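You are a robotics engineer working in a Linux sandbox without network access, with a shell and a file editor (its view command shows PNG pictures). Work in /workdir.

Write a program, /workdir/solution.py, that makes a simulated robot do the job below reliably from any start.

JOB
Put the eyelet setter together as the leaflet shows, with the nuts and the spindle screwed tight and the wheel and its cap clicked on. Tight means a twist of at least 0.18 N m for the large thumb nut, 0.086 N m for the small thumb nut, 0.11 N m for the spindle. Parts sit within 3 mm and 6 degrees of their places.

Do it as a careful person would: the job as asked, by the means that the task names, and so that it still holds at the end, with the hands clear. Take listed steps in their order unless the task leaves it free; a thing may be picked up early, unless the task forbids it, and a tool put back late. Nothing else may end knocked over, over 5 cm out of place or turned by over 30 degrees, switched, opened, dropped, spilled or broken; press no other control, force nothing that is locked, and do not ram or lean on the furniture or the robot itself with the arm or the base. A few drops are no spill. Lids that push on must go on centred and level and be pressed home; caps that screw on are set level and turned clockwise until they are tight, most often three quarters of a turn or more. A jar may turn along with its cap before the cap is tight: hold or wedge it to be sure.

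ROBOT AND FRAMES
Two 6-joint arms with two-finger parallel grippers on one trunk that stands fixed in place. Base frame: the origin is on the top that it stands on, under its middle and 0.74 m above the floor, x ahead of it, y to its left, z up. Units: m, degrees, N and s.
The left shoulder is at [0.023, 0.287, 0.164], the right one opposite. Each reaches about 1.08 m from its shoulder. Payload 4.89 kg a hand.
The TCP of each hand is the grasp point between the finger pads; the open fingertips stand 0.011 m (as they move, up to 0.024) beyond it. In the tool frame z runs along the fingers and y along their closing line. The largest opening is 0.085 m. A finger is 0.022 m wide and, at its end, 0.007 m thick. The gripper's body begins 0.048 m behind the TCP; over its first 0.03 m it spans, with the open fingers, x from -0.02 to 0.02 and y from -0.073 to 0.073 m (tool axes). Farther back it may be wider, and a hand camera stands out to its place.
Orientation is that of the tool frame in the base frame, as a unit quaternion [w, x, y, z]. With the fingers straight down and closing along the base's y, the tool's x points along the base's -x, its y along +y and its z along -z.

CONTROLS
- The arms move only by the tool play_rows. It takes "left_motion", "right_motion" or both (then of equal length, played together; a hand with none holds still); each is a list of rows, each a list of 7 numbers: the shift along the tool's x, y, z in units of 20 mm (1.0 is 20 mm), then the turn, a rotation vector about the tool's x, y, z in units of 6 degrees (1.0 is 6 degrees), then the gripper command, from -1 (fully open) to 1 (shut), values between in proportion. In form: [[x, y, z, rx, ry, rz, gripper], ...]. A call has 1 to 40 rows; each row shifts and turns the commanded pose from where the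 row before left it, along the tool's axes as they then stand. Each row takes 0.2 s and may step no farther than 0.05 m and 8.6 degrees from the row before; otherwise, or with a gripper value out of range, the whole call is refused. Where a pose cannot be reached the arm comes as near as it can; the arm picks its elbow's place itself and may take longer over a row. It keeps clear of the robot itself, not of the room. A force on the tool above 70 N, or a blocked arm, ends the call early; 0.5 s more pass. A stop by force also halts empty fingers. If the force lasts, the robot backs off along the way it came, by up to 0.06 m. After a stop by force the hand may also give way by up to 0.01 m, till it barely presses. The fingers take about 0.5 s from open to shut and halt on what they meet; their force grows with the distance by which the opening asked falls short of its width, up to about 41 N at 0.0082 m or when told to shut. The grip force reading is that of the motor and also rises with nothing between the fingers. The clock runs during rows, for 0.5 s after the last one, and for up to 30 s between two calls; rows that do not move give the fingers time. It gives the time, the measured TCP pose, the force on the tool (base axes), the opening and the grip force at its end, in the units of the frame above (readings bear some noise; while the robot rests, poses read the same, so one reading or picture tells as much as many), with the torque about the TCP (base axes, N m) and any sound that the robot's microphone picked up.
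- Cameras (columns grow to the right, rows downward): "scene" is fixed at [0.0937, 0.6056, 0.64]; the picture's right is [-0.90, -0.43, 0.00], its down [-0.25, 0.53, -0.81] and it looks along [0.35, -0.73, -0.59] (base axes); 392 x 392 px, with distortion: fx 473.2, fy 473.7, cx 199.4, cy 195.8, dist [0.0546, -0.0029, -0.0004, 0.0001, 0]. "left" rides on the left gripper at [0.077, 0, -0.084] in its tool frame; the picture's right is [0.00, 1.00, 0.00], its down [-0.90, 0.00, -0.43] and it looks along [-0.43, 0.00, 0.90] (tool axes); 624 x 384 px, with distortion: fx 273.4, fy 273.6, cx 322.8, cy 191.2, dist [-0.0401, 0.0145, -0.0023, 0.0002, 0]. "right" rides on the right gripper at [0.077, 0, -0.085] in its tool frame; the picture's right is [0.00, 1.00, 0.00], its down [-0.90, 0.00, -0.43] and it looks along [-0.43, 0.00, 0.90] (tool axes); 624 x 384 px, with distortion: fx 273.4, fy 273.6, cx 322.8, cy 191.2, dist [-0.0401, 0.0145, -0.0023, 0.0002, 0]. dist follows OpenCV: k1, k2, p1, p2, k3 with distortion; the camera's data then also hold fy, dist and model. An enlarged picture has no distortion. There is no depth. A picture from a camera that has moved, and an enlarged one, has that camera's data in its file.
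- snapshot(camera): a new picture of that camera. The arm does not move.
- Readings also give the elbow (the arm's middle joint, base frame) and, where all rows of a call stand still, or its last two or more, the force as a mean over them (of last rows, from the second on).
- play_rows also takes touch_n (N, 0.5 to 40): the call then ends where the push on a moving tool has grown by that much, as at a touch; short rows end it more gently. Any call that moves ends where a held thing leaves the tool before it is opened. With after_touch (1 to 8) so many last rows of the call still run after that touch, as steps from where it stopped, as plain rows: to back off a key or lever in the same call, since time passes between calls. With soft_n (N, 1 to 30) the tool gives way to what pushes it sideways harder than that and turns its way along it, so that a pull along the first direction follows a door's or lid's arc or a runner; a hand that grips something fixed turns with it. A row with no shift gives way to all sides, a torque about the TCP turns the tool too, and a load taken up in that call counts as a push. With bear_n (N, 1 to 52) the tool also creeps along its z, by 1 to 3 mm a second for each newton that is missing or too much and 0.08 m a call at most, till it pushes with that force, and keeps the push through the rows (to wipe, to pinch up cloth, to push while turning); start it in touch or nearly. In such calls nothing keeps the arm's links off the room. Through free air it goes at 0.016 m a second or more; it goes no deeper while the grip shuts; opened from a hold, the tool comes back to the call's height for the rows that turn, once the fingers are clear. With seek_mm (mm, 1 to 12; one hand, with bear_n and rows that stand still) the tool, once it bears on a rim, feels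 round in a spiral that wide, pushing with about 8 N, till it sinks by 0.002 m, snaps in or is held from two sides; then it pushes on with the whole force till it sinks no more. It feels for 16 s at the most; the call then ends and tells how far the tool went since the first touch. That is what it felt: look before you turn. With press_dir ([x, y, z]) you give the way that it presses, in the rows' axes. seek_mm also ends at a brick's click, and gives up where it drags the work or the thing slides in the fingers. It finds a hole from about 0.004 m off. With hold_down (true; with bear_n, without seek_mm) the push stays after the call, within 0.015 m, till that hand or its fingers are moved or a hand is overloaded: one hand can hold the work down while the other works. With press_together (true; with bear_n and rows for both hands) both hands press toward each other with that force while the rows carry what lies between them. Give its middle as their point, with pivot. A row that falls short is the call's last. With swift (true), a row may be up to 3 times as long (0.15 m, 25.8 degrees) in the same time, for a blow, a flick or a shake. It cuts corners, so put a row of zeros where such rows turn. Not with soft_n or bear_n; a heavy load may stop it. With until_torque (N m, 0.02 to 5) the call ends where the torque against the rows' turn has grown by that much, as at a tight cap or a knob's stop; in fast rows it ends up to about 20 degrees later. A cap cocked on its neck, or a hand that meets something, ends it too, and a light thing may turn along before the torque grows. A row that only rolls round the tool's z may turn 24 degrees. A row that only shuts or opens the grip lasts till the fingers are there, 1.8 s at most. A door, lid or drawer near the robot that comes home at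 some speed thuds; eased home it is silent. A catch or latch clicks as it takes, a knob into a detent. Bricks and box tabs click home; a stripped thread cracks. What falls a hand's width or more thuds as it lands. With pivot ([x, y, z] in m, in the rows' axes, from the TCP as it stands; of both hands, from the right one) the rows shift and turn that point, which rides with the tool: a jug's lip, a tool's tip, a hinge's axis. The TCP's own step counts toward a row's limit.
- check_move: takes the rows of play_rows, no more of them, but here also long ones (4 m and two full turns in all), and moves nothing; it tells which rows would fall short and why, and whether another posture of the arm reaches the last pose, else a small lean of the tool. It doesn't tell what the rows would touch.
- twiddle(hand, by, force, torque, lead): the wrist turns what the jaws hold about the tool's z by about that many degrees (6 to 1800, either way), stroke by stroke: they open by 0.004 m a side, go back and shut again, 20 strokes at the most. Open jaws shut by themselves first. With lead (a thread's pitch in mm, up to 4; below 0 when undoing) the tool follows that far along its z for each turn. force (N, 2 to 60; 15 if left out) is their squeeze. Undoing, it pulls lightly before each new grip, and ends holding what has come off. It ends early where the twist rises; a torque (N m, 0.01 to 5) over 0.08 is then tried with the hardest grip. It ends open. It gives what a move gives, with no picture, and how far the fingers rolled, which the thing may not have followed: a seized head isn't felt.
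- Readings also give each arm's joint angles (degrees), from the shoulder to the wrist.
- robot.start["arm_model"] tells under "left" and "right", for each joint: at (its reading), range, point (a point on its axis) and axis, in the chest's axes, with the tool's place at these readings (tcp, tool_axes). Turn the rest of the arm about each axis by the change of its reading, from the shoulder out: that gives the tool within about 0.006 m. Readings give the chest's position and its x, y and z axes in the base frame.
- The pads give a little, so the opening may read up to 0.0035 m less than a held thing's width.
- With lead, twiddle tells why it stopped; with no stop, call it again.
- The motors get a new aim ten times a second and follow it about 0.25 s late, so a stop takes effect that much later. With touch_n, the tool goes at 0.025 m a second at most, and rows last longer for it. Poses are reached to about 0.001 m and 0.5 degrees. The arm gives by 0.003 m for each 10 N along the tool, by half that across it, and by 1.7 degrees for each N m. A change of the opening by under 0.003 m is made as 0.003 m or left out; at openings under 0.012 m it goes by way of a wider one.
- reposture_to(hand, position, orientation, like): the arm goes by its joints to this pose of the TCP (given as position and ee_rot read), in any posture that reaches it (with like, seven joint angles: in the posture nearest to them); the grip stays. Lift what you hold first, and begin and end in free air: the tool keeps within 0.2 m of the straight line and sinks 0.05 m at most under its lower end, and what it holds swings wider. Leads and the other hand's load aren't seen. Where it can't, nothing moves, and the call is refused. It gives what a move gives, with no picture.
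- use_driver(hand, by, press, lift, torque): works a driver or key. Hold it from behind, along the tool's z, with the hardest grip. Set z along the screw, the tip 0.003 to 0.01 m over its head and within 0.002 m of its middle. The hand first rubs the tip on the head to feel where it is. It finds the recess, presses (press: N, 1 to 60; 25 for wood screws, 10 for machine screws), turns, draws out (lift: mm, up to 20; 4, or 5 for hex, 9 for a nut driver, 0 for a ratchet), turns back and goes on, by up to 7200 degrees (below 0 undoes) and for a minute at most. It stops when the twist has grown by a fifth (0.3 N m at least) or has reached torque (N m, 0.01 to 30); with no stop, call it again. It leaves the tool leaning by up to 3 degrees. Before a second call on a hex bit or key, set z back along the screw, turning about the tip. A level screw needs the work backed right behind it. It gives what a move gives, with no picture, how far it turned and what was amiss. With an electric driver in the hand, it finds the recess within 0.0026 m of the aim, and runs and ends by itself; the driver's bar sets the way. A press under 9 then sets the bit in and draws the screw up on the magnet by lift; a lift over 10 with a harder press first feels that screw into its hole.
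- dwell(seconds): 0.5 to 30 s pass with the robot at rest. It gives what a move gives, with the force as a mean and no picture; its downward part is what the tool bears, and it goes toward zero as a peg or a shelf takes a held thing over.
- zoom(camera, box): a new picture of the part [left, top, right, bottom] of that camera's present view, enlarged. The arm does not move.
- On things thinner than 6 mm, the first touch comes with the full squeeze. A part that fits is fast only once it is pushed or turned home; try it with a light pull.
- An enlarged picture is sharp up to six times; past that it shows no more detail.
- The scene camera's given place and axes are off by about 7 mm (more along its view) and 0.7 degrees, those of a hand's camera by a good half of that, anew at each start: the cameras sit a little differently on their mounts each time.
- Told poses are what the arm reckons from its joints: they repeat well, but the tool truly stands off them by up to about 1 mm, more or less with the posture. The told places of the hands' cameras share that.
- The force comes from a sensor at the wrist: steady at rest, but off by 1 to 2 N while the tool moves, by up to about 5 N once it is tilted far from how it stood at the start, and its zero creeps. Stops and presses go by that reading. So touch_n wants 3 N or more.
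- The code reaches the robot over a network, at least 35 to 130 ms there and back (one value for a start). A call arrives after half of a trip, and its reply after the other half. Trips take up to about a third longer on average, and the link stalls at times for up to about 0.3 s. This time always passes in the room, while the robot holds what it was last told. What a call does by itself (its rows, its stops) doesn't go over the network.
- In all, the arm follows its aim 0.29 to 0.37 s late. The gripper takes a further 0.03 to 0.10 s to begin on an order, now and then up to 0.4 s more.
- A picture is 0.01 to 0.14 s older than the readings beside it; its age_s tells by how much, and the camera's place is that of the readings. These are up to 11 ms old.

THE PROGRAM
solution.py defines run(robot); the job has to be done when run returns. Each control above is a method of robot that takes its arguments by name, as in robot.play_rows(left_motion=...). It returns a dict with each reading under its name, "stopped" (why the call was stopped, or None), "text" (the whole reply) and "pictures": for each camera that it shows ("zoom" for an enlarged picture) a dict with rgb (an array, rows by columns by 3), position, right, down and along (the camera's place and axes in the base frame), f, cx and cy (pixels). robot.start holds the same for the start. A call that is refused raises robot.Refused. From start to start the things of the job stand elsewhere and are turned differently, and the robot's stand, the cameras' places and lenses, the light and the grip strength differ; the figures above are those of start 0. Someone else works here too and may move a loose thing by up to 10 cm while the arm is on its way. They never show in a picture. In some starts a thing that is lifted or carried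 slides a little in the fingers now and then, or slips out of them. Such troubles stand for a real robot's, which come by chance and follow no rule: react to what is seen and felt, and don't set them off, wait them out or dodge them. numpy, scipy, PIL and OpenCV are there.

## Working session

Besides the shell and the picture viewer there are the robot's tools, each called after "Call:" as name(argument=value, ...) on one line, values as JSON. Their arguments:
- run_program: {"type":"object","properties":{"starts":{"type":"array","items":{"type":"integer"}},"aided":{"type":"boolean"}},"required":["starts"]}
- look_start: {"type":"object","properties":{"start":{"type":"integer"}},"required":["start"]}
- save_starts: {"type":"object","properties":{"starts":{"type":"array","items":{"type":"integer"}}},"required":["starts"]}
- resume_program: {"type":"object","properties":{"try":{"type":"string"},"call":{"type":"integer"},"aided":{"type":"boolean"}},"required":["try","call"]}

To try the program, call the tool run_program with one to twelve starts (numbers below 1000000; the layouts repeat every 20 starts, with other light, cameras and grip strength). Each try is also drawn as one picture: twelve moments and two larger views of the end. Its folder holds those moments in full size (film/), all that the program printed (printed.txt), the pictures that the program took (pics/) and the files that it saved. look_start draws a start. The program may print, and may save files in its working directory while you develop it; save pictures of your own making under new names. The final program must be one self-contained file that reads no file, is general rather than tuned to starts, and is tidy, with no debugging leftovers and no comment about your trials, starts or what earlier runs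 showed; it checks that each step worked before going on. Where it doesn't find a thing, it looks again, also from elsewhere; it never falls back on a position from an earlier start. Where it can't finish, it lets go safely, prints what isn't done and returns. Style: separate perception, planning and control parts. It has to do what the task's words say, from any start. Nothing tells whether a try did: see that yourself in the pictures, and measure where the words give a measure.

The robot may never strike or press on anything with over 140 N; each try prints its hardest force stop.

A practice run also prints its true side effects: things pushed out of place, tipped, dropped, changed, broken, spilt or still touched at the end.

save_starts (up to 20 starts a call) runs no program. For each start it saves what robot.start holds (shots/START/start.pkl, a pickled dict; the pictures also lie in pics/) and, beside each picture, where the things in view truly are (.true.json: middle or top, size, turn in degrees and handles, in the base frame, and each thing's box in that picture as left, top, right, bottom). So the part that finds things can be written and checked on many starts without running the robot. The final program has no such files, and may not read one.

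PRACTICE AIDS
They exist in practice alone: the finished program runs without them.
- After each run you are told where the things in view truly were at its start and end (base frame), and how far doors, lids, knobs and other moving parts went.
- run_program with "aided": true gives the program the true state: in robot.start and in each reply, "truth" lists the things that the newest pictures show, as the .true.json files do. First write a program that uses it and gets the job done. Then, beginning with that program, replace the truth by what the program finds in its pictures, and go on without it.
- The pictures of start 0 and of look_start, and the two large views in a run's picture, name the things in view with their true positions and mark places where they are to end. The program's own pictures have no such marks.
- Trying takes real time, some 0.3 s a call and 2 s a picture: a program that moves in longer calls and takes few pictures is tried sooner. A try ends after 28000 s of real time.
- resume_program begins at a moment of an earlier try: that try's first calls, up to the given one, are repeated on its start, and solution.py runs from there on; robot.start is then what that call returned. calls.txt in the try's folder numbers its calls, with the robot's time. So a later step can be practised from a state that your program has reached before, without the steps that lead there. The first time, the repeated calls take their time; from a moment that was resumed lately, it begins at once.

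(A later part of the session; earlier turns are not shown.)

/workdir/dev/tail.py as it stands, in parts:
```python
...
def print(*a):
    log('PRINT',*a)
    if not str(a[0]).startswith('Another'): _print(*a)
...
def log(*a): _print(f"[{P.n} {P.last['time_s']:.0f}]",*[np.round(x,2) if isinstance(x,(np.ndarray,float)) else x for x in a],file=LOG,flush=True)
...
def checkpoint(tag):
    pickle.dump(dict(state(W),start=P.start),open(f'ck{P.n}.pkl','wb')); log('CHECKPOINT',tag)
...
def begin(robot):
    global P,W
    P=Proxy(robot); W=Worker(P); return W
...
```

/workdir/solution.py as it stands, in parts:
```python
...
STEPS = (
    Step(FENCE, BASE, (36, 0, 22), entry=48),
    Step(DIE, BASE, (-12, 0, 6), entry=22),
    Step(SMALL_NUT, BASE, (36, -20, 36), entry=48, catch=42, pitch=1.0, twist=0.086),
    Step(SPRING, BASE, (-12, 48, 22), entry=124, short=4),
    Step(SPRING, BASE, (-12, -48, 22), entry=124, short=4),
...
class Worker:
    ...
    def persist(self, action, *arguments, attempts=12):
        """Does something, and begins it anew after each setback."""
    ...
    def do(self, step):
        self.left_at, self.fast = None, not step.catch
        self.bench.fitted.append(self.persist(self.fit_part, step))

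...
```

View /workdir/pics/m2.png

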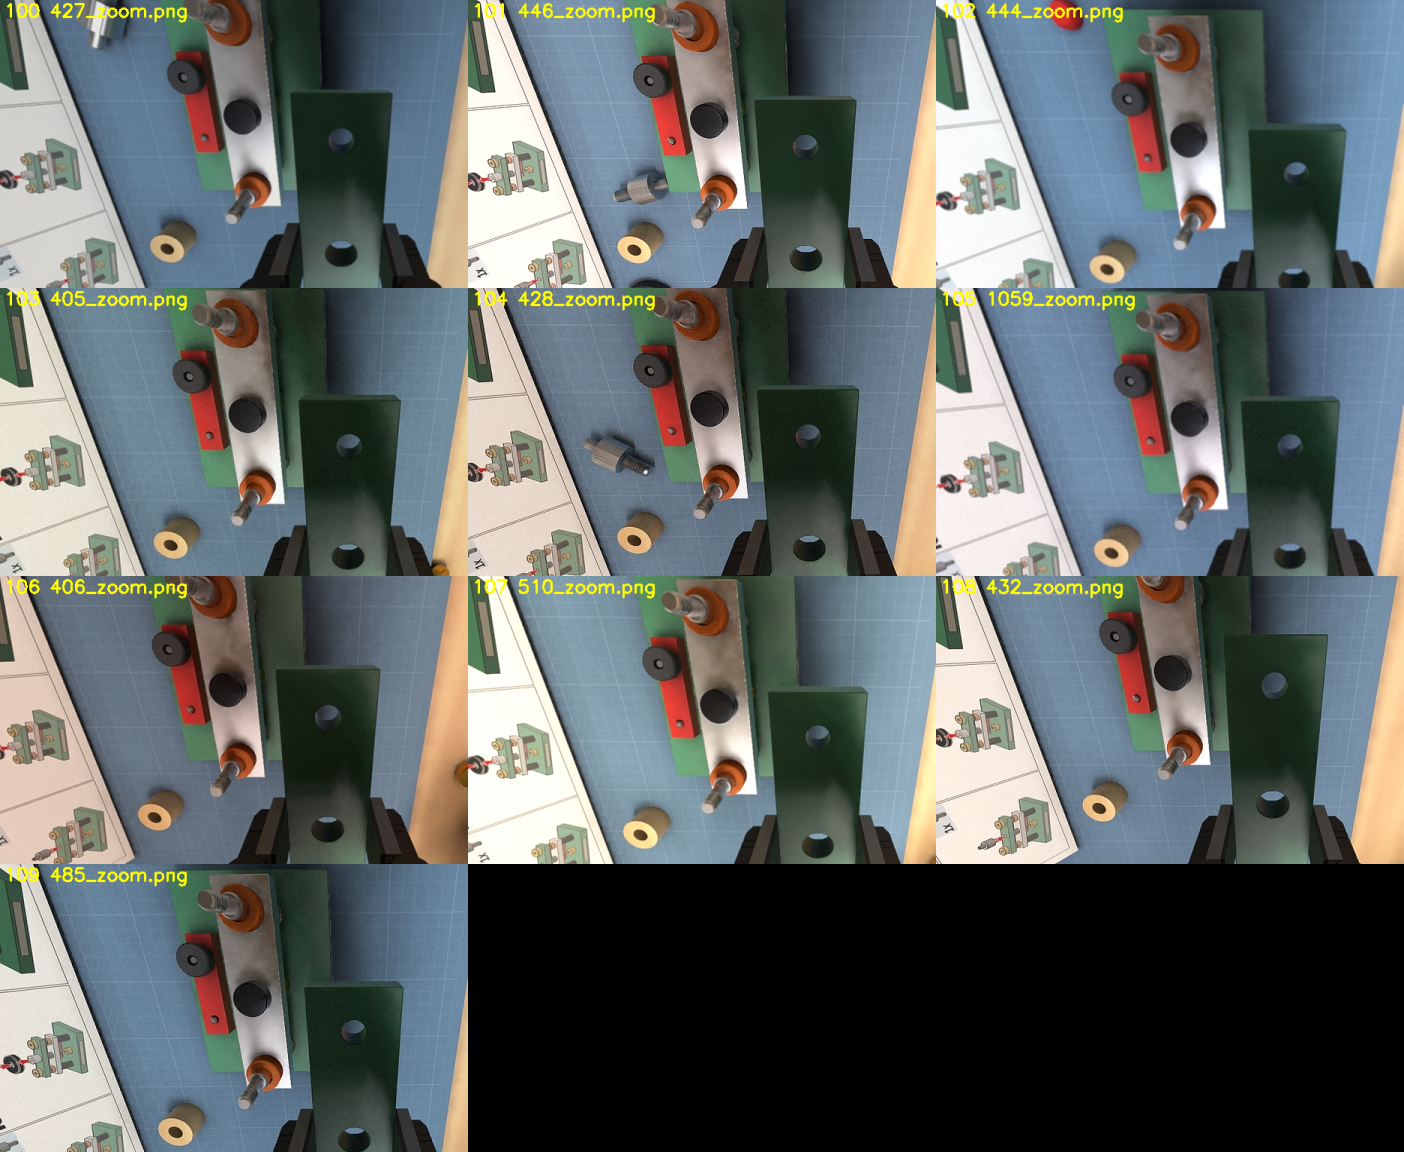

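View /workdir/pics/m1.png

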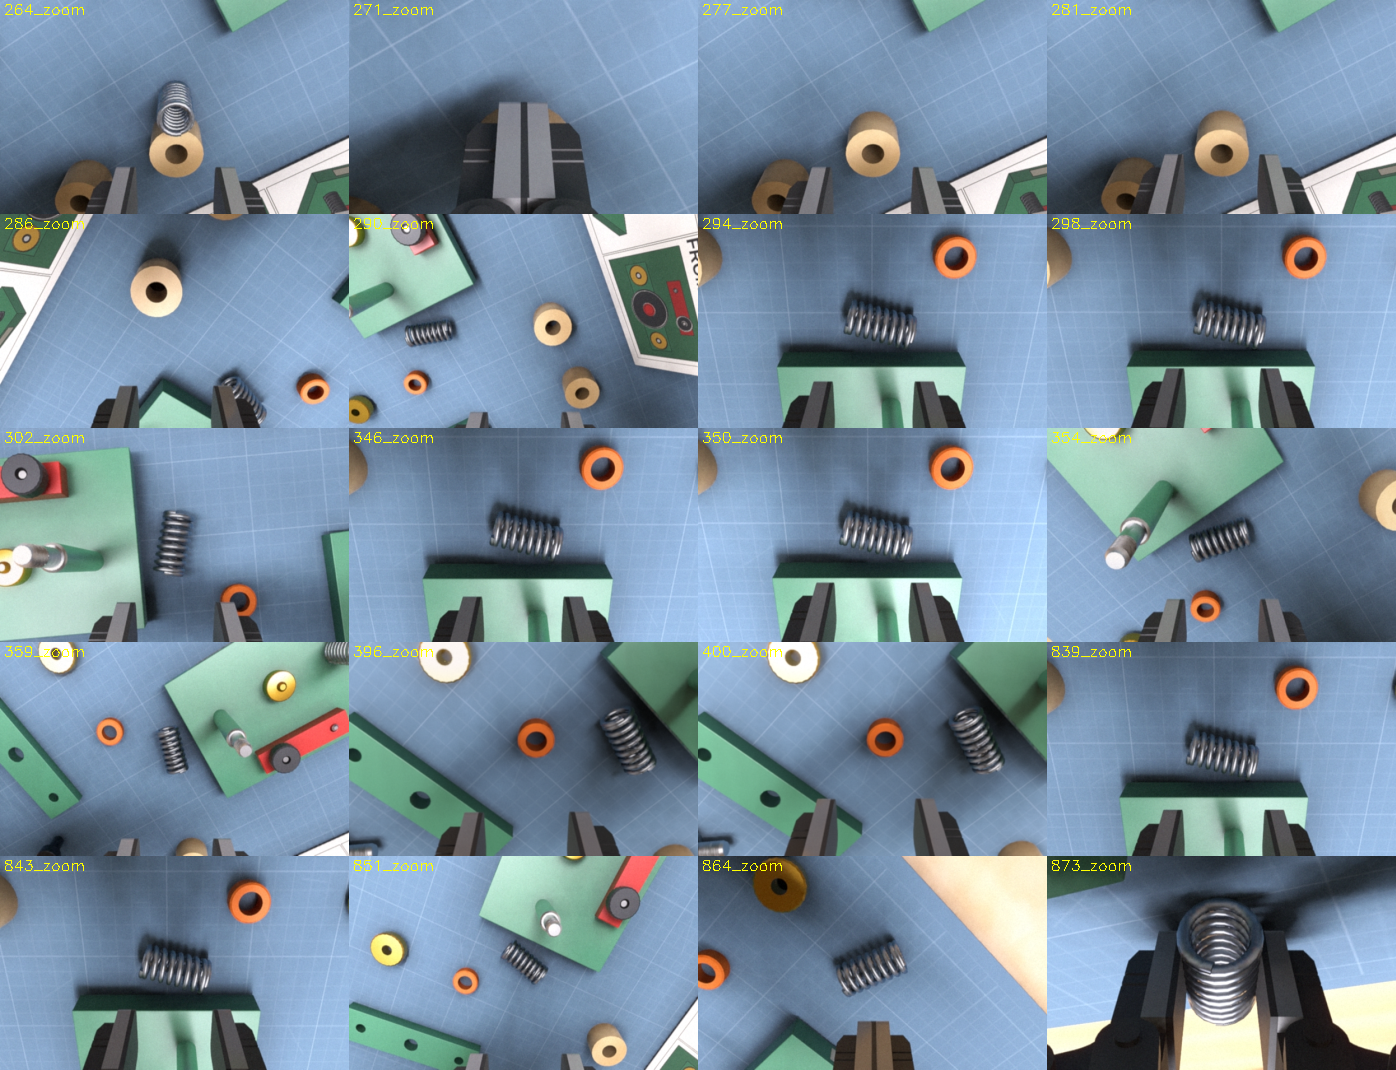

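```bash
cd /workdir && cp solution.py dev/solution_052.py; cat > /tmp/r.py <<'EE'
def run(robot):
    w=begin(robot)
    try:
        w.persist(w.set_up,attempts=3)
        for step in STEPS[:4]: w.do(step)
        checkpoint('4'); w.left_at,w.fast=None,True
        w.persist(w.fit_part,STEPS[4],attempts=2)
    except Exception: log(traceback.format_exc()[-600:]); print('failed')
EE
sh dev/mk.sh /tmp/r.py; cat src/e_find.py
```

```text
# ======================================================================================
# Perception: finding things
# ======================================================================================

DIRECTIONS = 8


def colour_masks(view):
    """Where the picture could show each material, glare and reflections allowed for."""
    hue, sat, value = cv2.split(cv2.cvtColor(view.smooth / 255, cv2.COLOR_RGB2HSV))

    def tint(first, last, palest, deepest=1.0):
        return ((hue - first) % 360 < last - first) & (sat >= palest) & (sat <= deepest)

    white = (value > 0.9) & (sat < 0.14)
    glints = cv2.dilate(cv2.morphologyEx(value, cv2.MORPH_TOPHAT, np.ones((7, 7))), np.ones((3, 3))) > 0.12
    return {"red": tint(-25, 13, 0.1), "orange": tint(10, 35, 0.38), "brass": tint(25, 75, 0.1) | white,
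            "green": tint(100, 182, 0.15), "wood": tint(20, 65, 0.1, 0.7) | white,
            "black": ((value < 0.38) | ((sat < 0.24) & (value < 0.75))) & ~glints,
            "steel": (sat < 0.22) | tint(185, 260, 0) | tint(15, 65, 0, 0.55) | (value < 0.3),
            "mat": tint(190, 226, 0.12, 0.52) & (value > 0.3),
            "table": tint(22, 66, 0.03, 0.58) & (value > 0.4)}


def coil_match(view, spring):
    """How well light and dark alternate all over a spring, as its coils do from the side, and not around it."""
    value, step = view.smooth.max(axis=2), int(2.5 * MM / view.pixel_size(spring.middle)) + 1
    window = np.ones((2 * step + 1,) * 2)
    striped = cv2.erode(value, window) < 0.7 * cv2.dilate(value, window)
    within, around = view.cover([spring]), view.cover([spring], 3 * step) & ~view.cover([spring], step + 1)
    contrast = striped[within].mean() - 0.5 * striped[around].mean()
    return float(np.interp(contrast, [0.5, 0.9], [0, 1]))


def edge_maps(view):
    """For some directions, how clear an edge lies across each at or beside each pixel; and the edges' strength."""
    dx, dy = (cv2.Sobel(view.smooth, cv2.CV_32F, *order, scale=1 / 8) for order in ((1, 0), (0, 1)))
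    xx, yy, xy = (dx * dx).sum(axis=2), (dy * dy).sum(axis=2), (dx * dy).sum(axis=2)
    power = np.hypot(xx - yy, 2 * xy)
    angle = np.arctan2(2 * xy, xx - yy) / 2
    grid = np.stack(np.meshgrid(*map(np.arange, view.size)), axis=-1)
    step = np.stack([np.cos(angle), np.sin(angle)], axis=-1)
    ridge = (power >= view.sample(power, grid + step)) & (power >= view.sample(power, grid - step))
    clear = ridge * power / (power + 40)
    maps = [cv2.dilate(clear * np.cos(angle - k * np.pi / DIRECTIONS) ** 12, np.ones((3, 3)))
            for k in range(DIRECTIONS)]
    return np.array([cv2.GaussianBlur(m.astype(np.float32), (0, 0), 0.7) for m in maps]), np.sqrt(power)


def edge_match(view, thing, others=()):
    """How much of a thing's outline a picture bears out, from 0 to 1; None if it shows too little of it."""
    points, tangents = view.outline(thing, others)
    if len(points) < 25:
        return None
    pixels, normals = view.normals(thing.pose.at(points), tangents @ thing.pose.R.T)
    slack = max(0.9, 0.35 * MM / view.pixel_size(thing.middle))
    offsets, clear = view.nearest_edges(pixels, normals, int(np.ceil(1.5 * slack)))
    return float((clear * np.exp(-0.5 * (offsets / slack) ** 2)).mean()) / thing.kind.crisp


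def match(view, thing, others=()):
    """The same, lowered where the colour or the texture is wrong."""
    edges = edge_match(view, thing, others)
    if edges is None:
        return None
    eye = view.pose.p
    before = [other for other in others if norm(other.middle - eye) < norm(thing.middle - eye) and other.kind.colour]
    holes = [Thing(Kind("hole", Shape([hole])), thing.pose) for hole in thing.kind.shape.bores]
    face = view.cover([thing]) & ~view.cover([view.fingers, *holes, *before])
    if not face.any():
        return edges
    if thing.kind is SPRING and 45 < thing.pose.tilt < 135:
        edges = (0.4 + 0.5 * edges) * coil_match(view, thing)
    return edges * min(1.0, view.colours[thing.kind.colour][face].mean() / 0.65)


def attitudes(kind, stage):
    """The ways in which a thing may lie. Stage 0: as it is laid out; 1: fallen over; 2: leaning on something."""
    step = min(15.0, 0.25 / kind.shape.radius)
    half_turn = not kind.round and kind is not FENCE

    def around(rotation, step=step, whole=360):
        return [turn(Z, yaw) @ rotation for yaw in np.arange(0, whole, step)]

    if not kind.round:
        tilts = [[np.eye(3)], [turn(X, 90)], [turn(X, a) for a in (30, 60, 120, 150)]][stage]
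        return [R for tilt in tilts for R in around(tilt, whole=180 if half_turn else 360)]
    if kind is SPINDLE:
        return [around(turn(Y, 90)), [np.eye(3), turn(Y, 180)], around(turn(Y, 70)) + around(turn(Y, 110))][stage]
    if stage == 0:
        return [np.eye(3)]
    if stage == 1:
        return around(turn(Y, 90), whole=180) if kind.reversible else around(turn(Y, 90)) + [turn(Y, 180)]
    return [R for tilt in range(18, 80 if kind.reversible else 170, 18) for R in around(turn(Y, tilt), 24)]


class Search:
    """One picture, prepared for the search of things that lie on the bench."""

    PAD = 130

    def __init__(self, view, bench):
        self.bench = bench
        middle = view.on_level(view.size / 2, 0)
        self.view = view = view.shrunk(min(1.0, view.pixel_size(middle) / (0.9 * MM)))
        maps, strength = edge_maps(view)
        plain = view.colours["table"]
        for ground, colour in ((bench.mat, "mat"), (bench.plate, "green")):
            cover = view.cover([ground])
            rim = cv2.morphologyEx(cover.astype(np.uint8), cv2.MORPH_GRADIENT, np.ones((7, 7))).astype(bool)
            plain = np.where(cover, view.colours[colour], plain) | rim
        odd = cv2.morphologyEx((~plain | (strength > 25)).astype(np.uint8), cv2.MORPH_CLOSE, np.ones((5, 5)))
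        known = [view.fingers, *(Thing(TRIM, thing.pose) if thing is bench.base else thing for thing in bench.things)]
        places = view.on_level(np.stack(np.meshgrid(*map(np.arange, view.size)), axis=-1), 0)
        self.free = odd.astype(bool) & ~view.cover(known, 2) & ~view.cover([bench.leaflet], 8) & bench.holds(places)
        maps[:, view.cover(known)] = 0.25
        maps = np.pad(maps, ((0, 0), (self.PAD,) * 2, (self.PAD,) * 2), constant_values=0.25)
        self.maps = np.round(255 * maps).astype(np.uint8)

    def strike_out(self, thing):
        self.free &= ~self.view.cover([thing], 2)

    def windows(self, colour):
        """Boxes of pixels in which the middle of a thing of that colour could be."""
        mask = (self.free & self.view.colours[colour]).astype(np.uint8)
        mask = cv2.morphologyEx(mask, cv2.MORPH_CLOSE, np.ones((15, 15)))
        mask = cv2.morphologyEx(mask, cv2.MORPH_OPEN, np.ones((7, 7)))
        for rows, columns in ndimage.find_objects(ndimage.label(mask)[0]):
            us, vs = (np.linspace(s.start, s.stop, (s.stop - s.start) // 50 + 2).astype(int) for s in (columns, rows))
            for u0, u1 in zip(us, us[1:]):
                for v0, v1 in zip(vs, vs[1:]):
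                    if mask[v0:v1, u0:u1].sum() > 40:
                        yield u0, v0, u1, v1

    def guesses(self, kind, rotations):
        """For each window the best rough pose."""
        view, shape = self.view, kind.shape
        tinted = np.pad((self.free & view.colours[kind.colour]).astype(np.float32), self.PAD)
        for u0, v0, u1, v1 in self.windows(kind.colour):
            anchor = np.array([u0 + u1, v0 + v1]) // 2
            floor = self.bench.floor(view.on_level(anchor, self.bench.plate.top + 8 * MM))
            if floor <= MAT_TOP:
                floor = min(self.bench.floor(view.on_level(anchor, 15 * MM)), MAT_TOP)
            maps = sliding_window_view(self.maps, (v1 - v0, u1 - u0), axis=(1, 2))
            tints = sliding_window_view(tinted, (v1 - v0, u1 - u0))

            def corners(pixels):
                offsets = np.clip(np.round(pixels - anchor), -self.PAD, self.PAD).astype(int)
                return (offsets + self.PAD + [u0, v0]).T[::-1]

            best = None
            for rotation in rotations:
                height = floor - ((shape.vertices - shape.middle) @ rotation[2]).min()
                pose = Pose(view.on_level(anchor, height) - rotation @ shape.middle, rotation)
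                direction = np.round(unit(pose.local(view.pose.p) - shape.middle) * 6)
                points, tangents, face = rough_looks(shape, tuple(direction))
                pixels, normals = view.normals(pose.at(points), tangents @ rotation.T)
                bins = np.round(np.arctan2(normals[:, 1], normals[:, 0]) / np.pi * DIRECTIONS).astype(int) % DIRECTIONS
                total = maps[(bins, *corners(pixels))].mean(axis=0) / 255
                total *= np.minimum(1.0, tints[tuple(corners(view.project(pose.at(face))))].mean(axis=0) / 0.6)
                if best is None or total.max() > best.score:
                    v, u = np.unravel_index(total.argmax(), total.shape)
                    middle = view.on_level([u0 + u, v0 + v], height)
                    best = Thing(kind, Pose(middle - rotation @ shape.middle, rotation), float(total.max()))
            yield best


def some(items, count):
    """So many of the items at most, evenly spread, with the first and the last."""
    return [items[i] for i in np.linspace(0, len(items) - 1, min(len(items), count)).astype(int)]


@cache
def rough_looks(shape, direction):
    """Some of the edge points that a shape shows from afar, their tangents, and some points within its outline."""
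    eye = shape.middle + 0.4 * unit(direction)
    points, tangents = shape.edges(eye)
    shown = some(np.flatnonzero(~shape.hides(points, eye) & (np.abs(tangents @ unit(direction)) < 0.97)), 90)
    inner = shape.middle + 0.8 * (shape.skin - shape.middle)
    return points[shown], tangents[shown], inner[some(np.flatnonzero(shape.contains(inner, MM)), 30)]


def alike(a, b, distance):
    axis = 2 if a.kind.round else 0
    return norm(a.middle - b.middle) < distance and angle_between(a.pose.R[:, axis], b.pose.R[:, axis]) < 22


def confirm(views, guess, others, spread, reach=3 * MM):
    """Fits a guess to each picture that shows it; gives the fit that they bear out best, with their mean score."""
    fits = []
    for view in views:
        if view.shows(view.project(guess.middle), 8):
            thing = Thing(guess.kind, fit([view], [guess], spread, reach, others)[0])
            thing.score = match(view, thing, others)
            fits += [thing] * (thing.score is not None)
    if not fits:
        return Thing(guess.kind, guess.pose)
    fits.sort(key=lambda thing: -thing.score)
    scores = [np.mean([min(other.score, 1.0 if alike(thing, other, 7 * MM) else 0.2) ** 0.5 for other in fits]) ** 2
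              for thing in fits]
    return Thing(guess.kind, fits[np.argmax(scores)].pose, float(max(scores)))


STAGE_LEEWAY = leeway(5, 0.5, 0.3, 10), leeway(5, 1, 4, 10), leeway(5, 5, 15, 15)


def distinct(guesses, count):
    """The best guesses, without those that repeat a better one."""
    kept = []
    for guess in sorted(guesses, key=lambda guess: -guess.score):
        if not any(alike(guess, other, 4 * MM) for other in kept):
            kept.append(guess)
    return kept[:count]
```

Call:
run_program(starts=[105])

```text
start 105: the program ran to its end; ended at 824 s after 655 calls; force stops 0; side effects: none; picture: runs/053_start105/film.png
truly, at the start (base frame, m): lower die middle [0.48, 0.145, 0.037], turned -90.0 degrees; cloth fence middle [0.26, -0.029, 0.016], turned 88.0 degrees; return spring middle [0.456, -0.112, 0.029], turned -12.0 degrees; buffer middle [0.289, 0.131, 0.015], turned 162.0 degrees; return spring middle [0.377, -0.106, 0.029], turned -70.0 degrees; buffer middle [0.335, -0.125, 0.015], turned -90.0 degrees; ram plate middle [0.344, 0.254, 0.016], turned -33.0 degrees; top punch middle [0.4, -0.235, 0.028], turned -112.0 degrees; yoke middle [0.31, -0.205, 0.016], turned 3.0 degrees; large thumb nut middle [0.216, 0.237, 0.016], turned 176.0 degrees; large thumb nut middle [0.265, -0.125, 0.016], turned 90.0 degrees; small thumb nut middle [0.498, 0.327, 0.016], turned -69.0 degrees; spindle middle [0.287, -0.275, 0.022], turned 51.0 degrees; hand wheel middle [0.581, 0.28, 0.02], turned 30.0 degrees; hub cap middle [0.364, -0.303, 0.015], turned -68.0 degrees; leaflet middle [0.634, 0.01, 0.142], turned -90.0 degrees
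truly, at the end (base frame, m): lower die middle [0.362, -0.011, 0.031], turned -23.0 degrees; cloth fence middle [0.407, 0.007, 0.038], turned -67.0 degrees; return spring middle [0.459, -0.111, 0.029], turned -12.0 degrees; buffer middle [0.291, 0.132, 0.015], turned 162.0 degrees; return spring middle [0.379, -0.105, 0.029], turned -70.0 degrees; buffer middle [0.337, -0.124, 0.015], turned -90.0 degrees; ram plate middle [0.346, 0.255, 0.016], turned -33.0 degrees; top punch middle [0.402, -0.234, 0.028], turned -112.0 degrees; yoke middle [0.312, -0.204, 0.016], turned 3.0 degrees; large thumb nut middle [0.218, 0.238, 0.016], turned 176.0 degrees; large thumb nut middle [0.267, -0.124, 0.016], turned 90.0 degrees; small thumb nut middle [0.414, -0.012, 0.052], turned -155.0 degrees; spindle middle [0.28, -0.268, 0.022], turned 140.0 degrees; hand wheel middle [0.583, 0.281, 0.02], turned 30.0 degrees; hub cap middle [0.366, -0.302, 0.015], turned -68.0 degrees; setter base middle [0.373, -0.007, 0.071], turned -68.0 degrees
failed
```

```bash
cd /workdir && sed -n '/CHECKPOINT 4/,$p' runs/053_start105/log.txt | cut -c1-170 | head -60
```

```text
(no output)
```

```bash
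cd /workdir; wc -l runs/053_start105/log.txt; cut -c1-190 runs/053_start105/log.txt | sed -n 1,110p
```

```text
118 runs/053_start105/log.txt
[18 20] calib [380.3  10.    9. ] t0.0 y0 0.65 [-2.  -1.9 -3.6] t0.1 y0
[47 44] calib [380.2   9.    9. ] t0.0 y-0 0.63 [-0.2  2.7 -8. ] t0.2 y0
[62 51] search: missing [] holders 3 new [('fence', 0.76, 0), ('nut', 0.65, 0), ('spring', 0.8, 0), ('spring', 0.85, 0), ('plate', 0.7, 0), ('buffer', 0.67, 0), ('buffer', 0.69, 0), ('punch'
[62 51] CHECKPOINT 0 cloth fence
[66 64]  close cloth fence 0.88 [259.9 -29.9   8.8] t0.3 y88 moved [-0.1   0.74 -0.03]
[71 70]   feel False r [-119.8  -39.1   27.2] aim[-0.3  0.1 -0.4] roll43 F[ 0.  -0.1  0.2] T[0.02 0.   0.01] gap38.1/0.0
[73 71]  jaws 0.75 off [-1.59 -0.11 -0.02]
[74 73]  picked r [-120.1  -39.    46.5] aim[-0.   0.   0.2] roll43 F[-0.4 -0.1 -0.6] T[ 0.01 -0.06 -0.02] gap17.8/38.9 lean 0.36
[77 77]  setter 0.75 moved [0.04 0.22] -0.07
[79 78]  inhand 0.48
[81 90]   feel True r [35.9  0.5 49. ] aim[ 0.1 -0.2  0. ] roll-126 F[-0.3  0.7  0.5] T[ 0.09 -0.06  0.01] gap17.8/38.2
[87 94]  setter 0.72 moved [ 0.13 -0.38] 0.08
[87 94]  examine (array([ 0.3, -0.6,  0. ]), 0.81)
[87 94] CHECKPOINT 1 lower die
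[93 103]  close lower die 0.58 [480.4 144.9  21. ] t0.0 y0 moved [-0.33 -0.79 -0.  ]
[98 109]   feel False l [ 99.4 135.7  54.6] aim[ 0.5  0.4 -0.1] roll3 F[1.  0.1 1. ] T[ 0.    0.15 -0.01] gap42.3/0.0
[100 111]  jaws 0.66 off [-0.01 -0.01 -0.  ]
[101 112]  picked l [ 99.5 135.7  90.6] aim[ 0.2  0.3 -0.1] roll3 F[ 0.8  0.2 -0.6] T[-0.03  0.12 -0.03] gap21.7/39.1 lean 0.36
[104 115]  setter 0.7 moved [-0.01  1.11] 0.23
[106 117]  inhand 0.59 SLID [0.25 0.53 0.  ]
[108 124]   feel True l [-12.   -0.5  49.4] aim[-0.   0.5  0. ] roll-7 F[0.7 0.2 0.9] T[0.   0.08 0.  ] gap21.7/39.0
[114 129]  setter 0.63 moved [-0.18  0.18] 0.1
[114 129]  examine (array([ 0.2, -0.1, -0. ]), 0.66)
[114 129] CHECKPOINT 2 small thumb nut
[118 133]  close small thumb nut 0.76 [498.3 327.    9. ] t0.0 y0 moved [ 0.09 -0.92 -0.  ]
[123 138]   feel False l [119.6 316.2  26.9] aim[0.1 0.1 0.1] roll-6 F[0.9 0.1 0.4] T[-0.01  0.13  0.  ] gap42.3/0.0
[125 140]  jaws 0.0 off [0. 0. 0.]
[125 140] SETBACK the small thumb nut wasn't where the jaws closed
[125 140] PRINT Another attempt, since the small thumb nut wasn't where the jaws closed.
[131 144]  close small thumb nut 0.0 [496.8 329.7   9. ] t0.0 y0 moved [-1.48  2.68 -0.  ]
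[143 152] search: missing [] holders 3 new [('nut', 0.71, 0)]
[143 152]  around ('[446.9 332.1   9.3] t0.2 y0', 0.71)
[147 157]  close small thumb nut 0.78 [447.1 332.2   9.3] t0.2 y-0 moved [ 0.11  0.03 -0.  ]
[152 162]   feel False l [ 68.5 321.7  26.9] aim[-0.  -0.1  0.4] roll-7 F[0.8 0.  0.5] T[ 0.01  0.11 -0.01] gap42.0/0.1
[154 164]  jaws 0.71 off [ 0.3  -0.07  0.01]
[155 165]  picked l [ 68.8 321.6  47.1] aim[-0.3 -0.   0.2] roll-7 F[ 0.4  0.3 -0.1] T[-0.04  0.05 -0.03] gap21.7/39.1 lean 0.23
[158 170]  setter 0.82 moved [0.55 0.03] -0.02
[160 171]  inhand 0.7 SLID [ 0.25 -1.65  1.  ]
[163 176]  setter 0.8 moved [-0.75 -0.3 ] -0.07
[165 177]  inhand 0.64
[167 183]   feel True l [ 36.  -20.5  67.2] aim[-0.   0.4  0. ] roll-53 F[0.8 0.  0.8] T[-0.07  0.11  0.  ] gap21.7/38.7
[169 190]   stroke False l [ 37.7 -19.9  69. ] aim[0. 0. 0.] roll81 F[-0.4 10.4  2.4] T[ 0.09 -0.04 -0.05] gap21.7/19.6
[196 223]   wound 0.01 by 50.0 l [ 35.1 -23.7  69. ] aim[0.9 3.7 0.1] roll78 F[-4.2 -1.8  1.4] T[ 0.1   0.34 -0.02] gap21.3/39.4
[198 229]   stroke False l [ 37.5 -24.8  68.6] aim[0. 0. 0.] roll11 F[3.9 2.3 0.7] T[0.06 0.41 0.2 ] gap21.3/18.6
[225 263]   wound 0.01 by 50.0 l [ 34.3 -22.2  69.3] aim[ 1.7  2.2 -0.6] roll78 F[0.1 0.5 0.5] T[-0.1   0.03  0.01] gap21.3/38.3
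[227 268]   stroke False l [ 35.3 -24.3  69.3] aim[0. 0. 0.] roll14 F[ 4.9 -1.5  0.5] T[-0.05 -0.08 -0.03] gap21.7/19.0
[254 302]   wound 0.02 by 50.0 l [ 34.7 -20.6  68.2] aim[1.3 0.6 0.2] roll78 F[-0.6 -4.8  0.8] T[0.04 0.13 0.01] gap21.3/38.7
[256 308]   stroke False l [ 36.4 -22.1  67.6] aim[0. 0. 0.] roll13 F[4.7 0.6 0.6] T[0.12 0.33 0.22] gap21.7/18.2
[283 342]   wound 0.02 by 50.0 l [ 33.3 -20.8  68.5] aim[ 2.7  0.8 -0.4] roll78 F[-4.9 -1.3  1.7] T[0.   0.32 0.  ] gap22.0/38.9
[285 348]   stroke False l [ 34.9 -22.8  68.2] aim[0. 0. 0.] roll15 F[ 4.1 -5.1  0.7] T[ 0.    0.08 -0.01] gap21.3/18.2
[312 382]   wound 0.02 by 50.0 l [ 35.1 -20.   67.7] aim[0.9 0.  0.1] roll78 F[ 2.8 -5.1 -0.4] T[0.05 0.11 0.02] gap22.0/38.6
[314 388]   stroke False l [ 36.6 -22.4  67.8] aim[0. 0. 0.] roll13 F[ 5.8 -1.3 -0.1] T[0.28 0.33 0.25] gap21.3/18.2
[341 422]   wound 0.0 by 50.0 l [ 34.1 -20.4  67.8] aim[ 1.9  0.4 -0.3] roll77 F[-2.6 -0.4  0.5] T[-0.09  0.05 -0.03] gap21.3/38.7
[343 428]   stroke False l [ 35.4 -22.8  67.7] aim[0. 0. 0.] roll14 F[ 3.  -2.9  0.2] T[ 0.09  0.06 -0.03] gap22.0/21.8
[370 462]   wound 0.0 by 50.0 l [ 35.1 -19.9  67.7] aim[ 0.9 -0.1 -0.6] roll78 F[ 1.9 -2.9  0.6] T[-0.16  0.04 -0.01] gap21.7/39.0
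[372 467]   stroke False l [ 36.1 -22.8  67.1] aim[0. 0. 0.] roll13 F[ 6.3 -1.9 -0.1] T[0.22 0.32 0.22] gap21.7/17.2
[399 502]   wound 0.0 by 50.0 l [ 34.4 -20.4  67.3] aim[ 1.6  0.4 -0.5] roll78 F[-1.9 -0.5  0.2] T[-0.1   0.2  -0.01] gap21.7/39.0
[401 507]   stroke False l [ 35.9 -22.4  67.1] aim[0. 0. 0.] roll15 F[ 5.  -1.6  0.3] T[-0.03 -0.09 -0.03] gap21.7/17.1
[428 541]   wound 0.01 by 50.0 l [ 34.8 -20.2  67. ] aim[ 1.2  0.2 -0.5] roll78 F[ 2.1 -4.   0.2] T[0.04 0.08 0.  ] gap21.3/38.7
[430 547]   stroke False l [ 35.9 -22.2  66.3] aim[0. 0. 0.] roll14 F[ 1.8 -2.2  0.7] T[0.41 0.24 0.27] gap22.0/18.6
[457 581]   wound 0.0 by 50.0 l [ 34.7 -20.5  66.1] aim[1.3 0.5 0.1] roll78 F[-2.2 -1.2  0.3] T[0.08 0.29 0.  ] gap22.0/39.1
[459 586]   stroke False l [ 35.1 -22.3  66.6] aim[0. 0. 0.] roll14 F[ 1.7 -1.7  0.2] T[ 0.06  0.   -0.03] gap21.3/18.3
[486 619]   wound 0.01 by 50.0 l [ 34.8 -20.5  66.1] aim[ 1.2  0.5 -0.2] roll78 F[-1.1 -4.8 -0.1] T[-0.12  0.16  0.01] gap21.7/38.8
[488 625]   stroke False l [ 36.  -22.6  65.9] aim[0. 0. 0.] roll14 F[ 1.5 -1.2  0.2] T[ 0.04  0.03 -0.03] gap22.0/17.7
[515 659]   wound 0.01 by 50.0 l [ 35.2 -20.6  66. ] aim[ 0.8  0.6 -0.4] roll78 F[ 0.7 -3.2  0.5] T[-0.03  0.09  0.01] gap21.3/38.6
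[517 664]   stroke False l [ 36.7 -22.4  65.4] aim[0. 0. 0.] roll13 F[ 5.1 -2.3  0.3] T[-0.07  0.01  0.05] gap21.7/17.7
[544 698]   wound 0.01 by 50.0 l [ 34.9 -20.7  65.8] aim[ 1.1  0.7 -0.6] roll78 F[ 0.8  0.3 -0.4] T[-0.06  0.06  0.  ] gap22.0/38.9
[546 704]   stroke False l [ 36.2 -22.8  65.3] aim[0. 0. 0.] roll14 F[ 3.5 -2.4 -0.2] T[-0.04  0.05 -0.01] gap21.3/17.8
[573 738]   wound 0.03 by 50.0 l [ 35.6 -20.   65.3] aim[ 0.4  0.  -0.4] roll79 F[ 6.1 -4.8  0.1] T[0.14 0.14 0.01] gap21.7/38.8
[575 743]   stroke False l [ 35.5 -20.5  66.1] aim[0. 0. 0.] roll65 F[-0.7 -1.6  1. ] T[ 0.01 -0.17 -0.03] gap21.3/17.5
[589 761]   wound 0.29 by 24.0 l [ 34.8 -20.2  64.6] aim[1.2 0.2 0.2] roll105 F[-3.8 -1.5  0.8] T[0.09 0.29 0.29] gap21.3/38.7
[595 766]  setter 0.21 moved [0. 0.] 0.0
[595 766] SETBACK the setter isn't where it was
[595 766] PRINT Another attempt, since the setter isn't where it was.
[601 772]  setter 0.22 moved [0. 0.] 0.0
[601 772] SETBACK the setter isn't where it was
[601 772] PRINT Another attempt, since the setter isn't where it was.
[607 778]  setter 0.19 moved [ 0. -0.] 0.0
[607 778] SETBACK the setter isn't where it was
[607 778] PRINT Another attempt, since the setter isn't where it was.
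[613 784]  setter 0.18 moved [ 0. -0.] -0.0
[613 784] SETBACK the setter isn't where it was
[613 784] PRINT Another attempt, since the setter isn't where it was.
[619 789]  setter 0.18 moved [0. 0.] -0.0
[619 789] SETBACK the setter isn't where it was
[619 789] PRINT Another attempt, since the setter isn't where it was.
[625 795]  setter 0.19 moved [0. 0.] 0.0
[625 795] SETBACK the setter isn't where it was
[625 795] PRINT Another attempt, since the setter isn't where it was.
[631 801]  setter 0.21 moved [0. 0.] 0.0
[631 801] SETBACK the setter isn't where it was
[631 801] PRINT Another attempt, since the setter isn't where it was.
[637 807]  setter 0.2 moved [0. 0.] 0.0
[637 807] SETBACK the setter isn't where it was
[637 807] PRINT Another attempt, since the setter isn't where it was.
[643 812]  setter 0.18 moved [0. 0.] 0.0
[643 812] SETBACK the setter isn't where it was
[643 812] PRINT Another attempt, since the setter isn't where it was.
[649 818]  setter 0.16 moved [0. 0.] -0.0
[649 818] SETBACK the setter isn't where it was
[649 818] PRINT Another attempt, since the setter isn't where it was.
[655 824]  setter 0.21 moved [-0.  0.] -0.0
[655 824] SETBACK the setter isn't where it was
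[655 824] lf.load else None
            ~~~~~~~~~~~~~~~^^^^^^
  File "solution.py", line 1939, in track_down
    found = self.examine(step) if norm((below - self.bench.seat(step).p)[:2]) < 0.03 else None
            ~~~~~~~~~~~~^^^^^^
  File "solution.py", line 2270, in g
    r=f(*a,**k)
```

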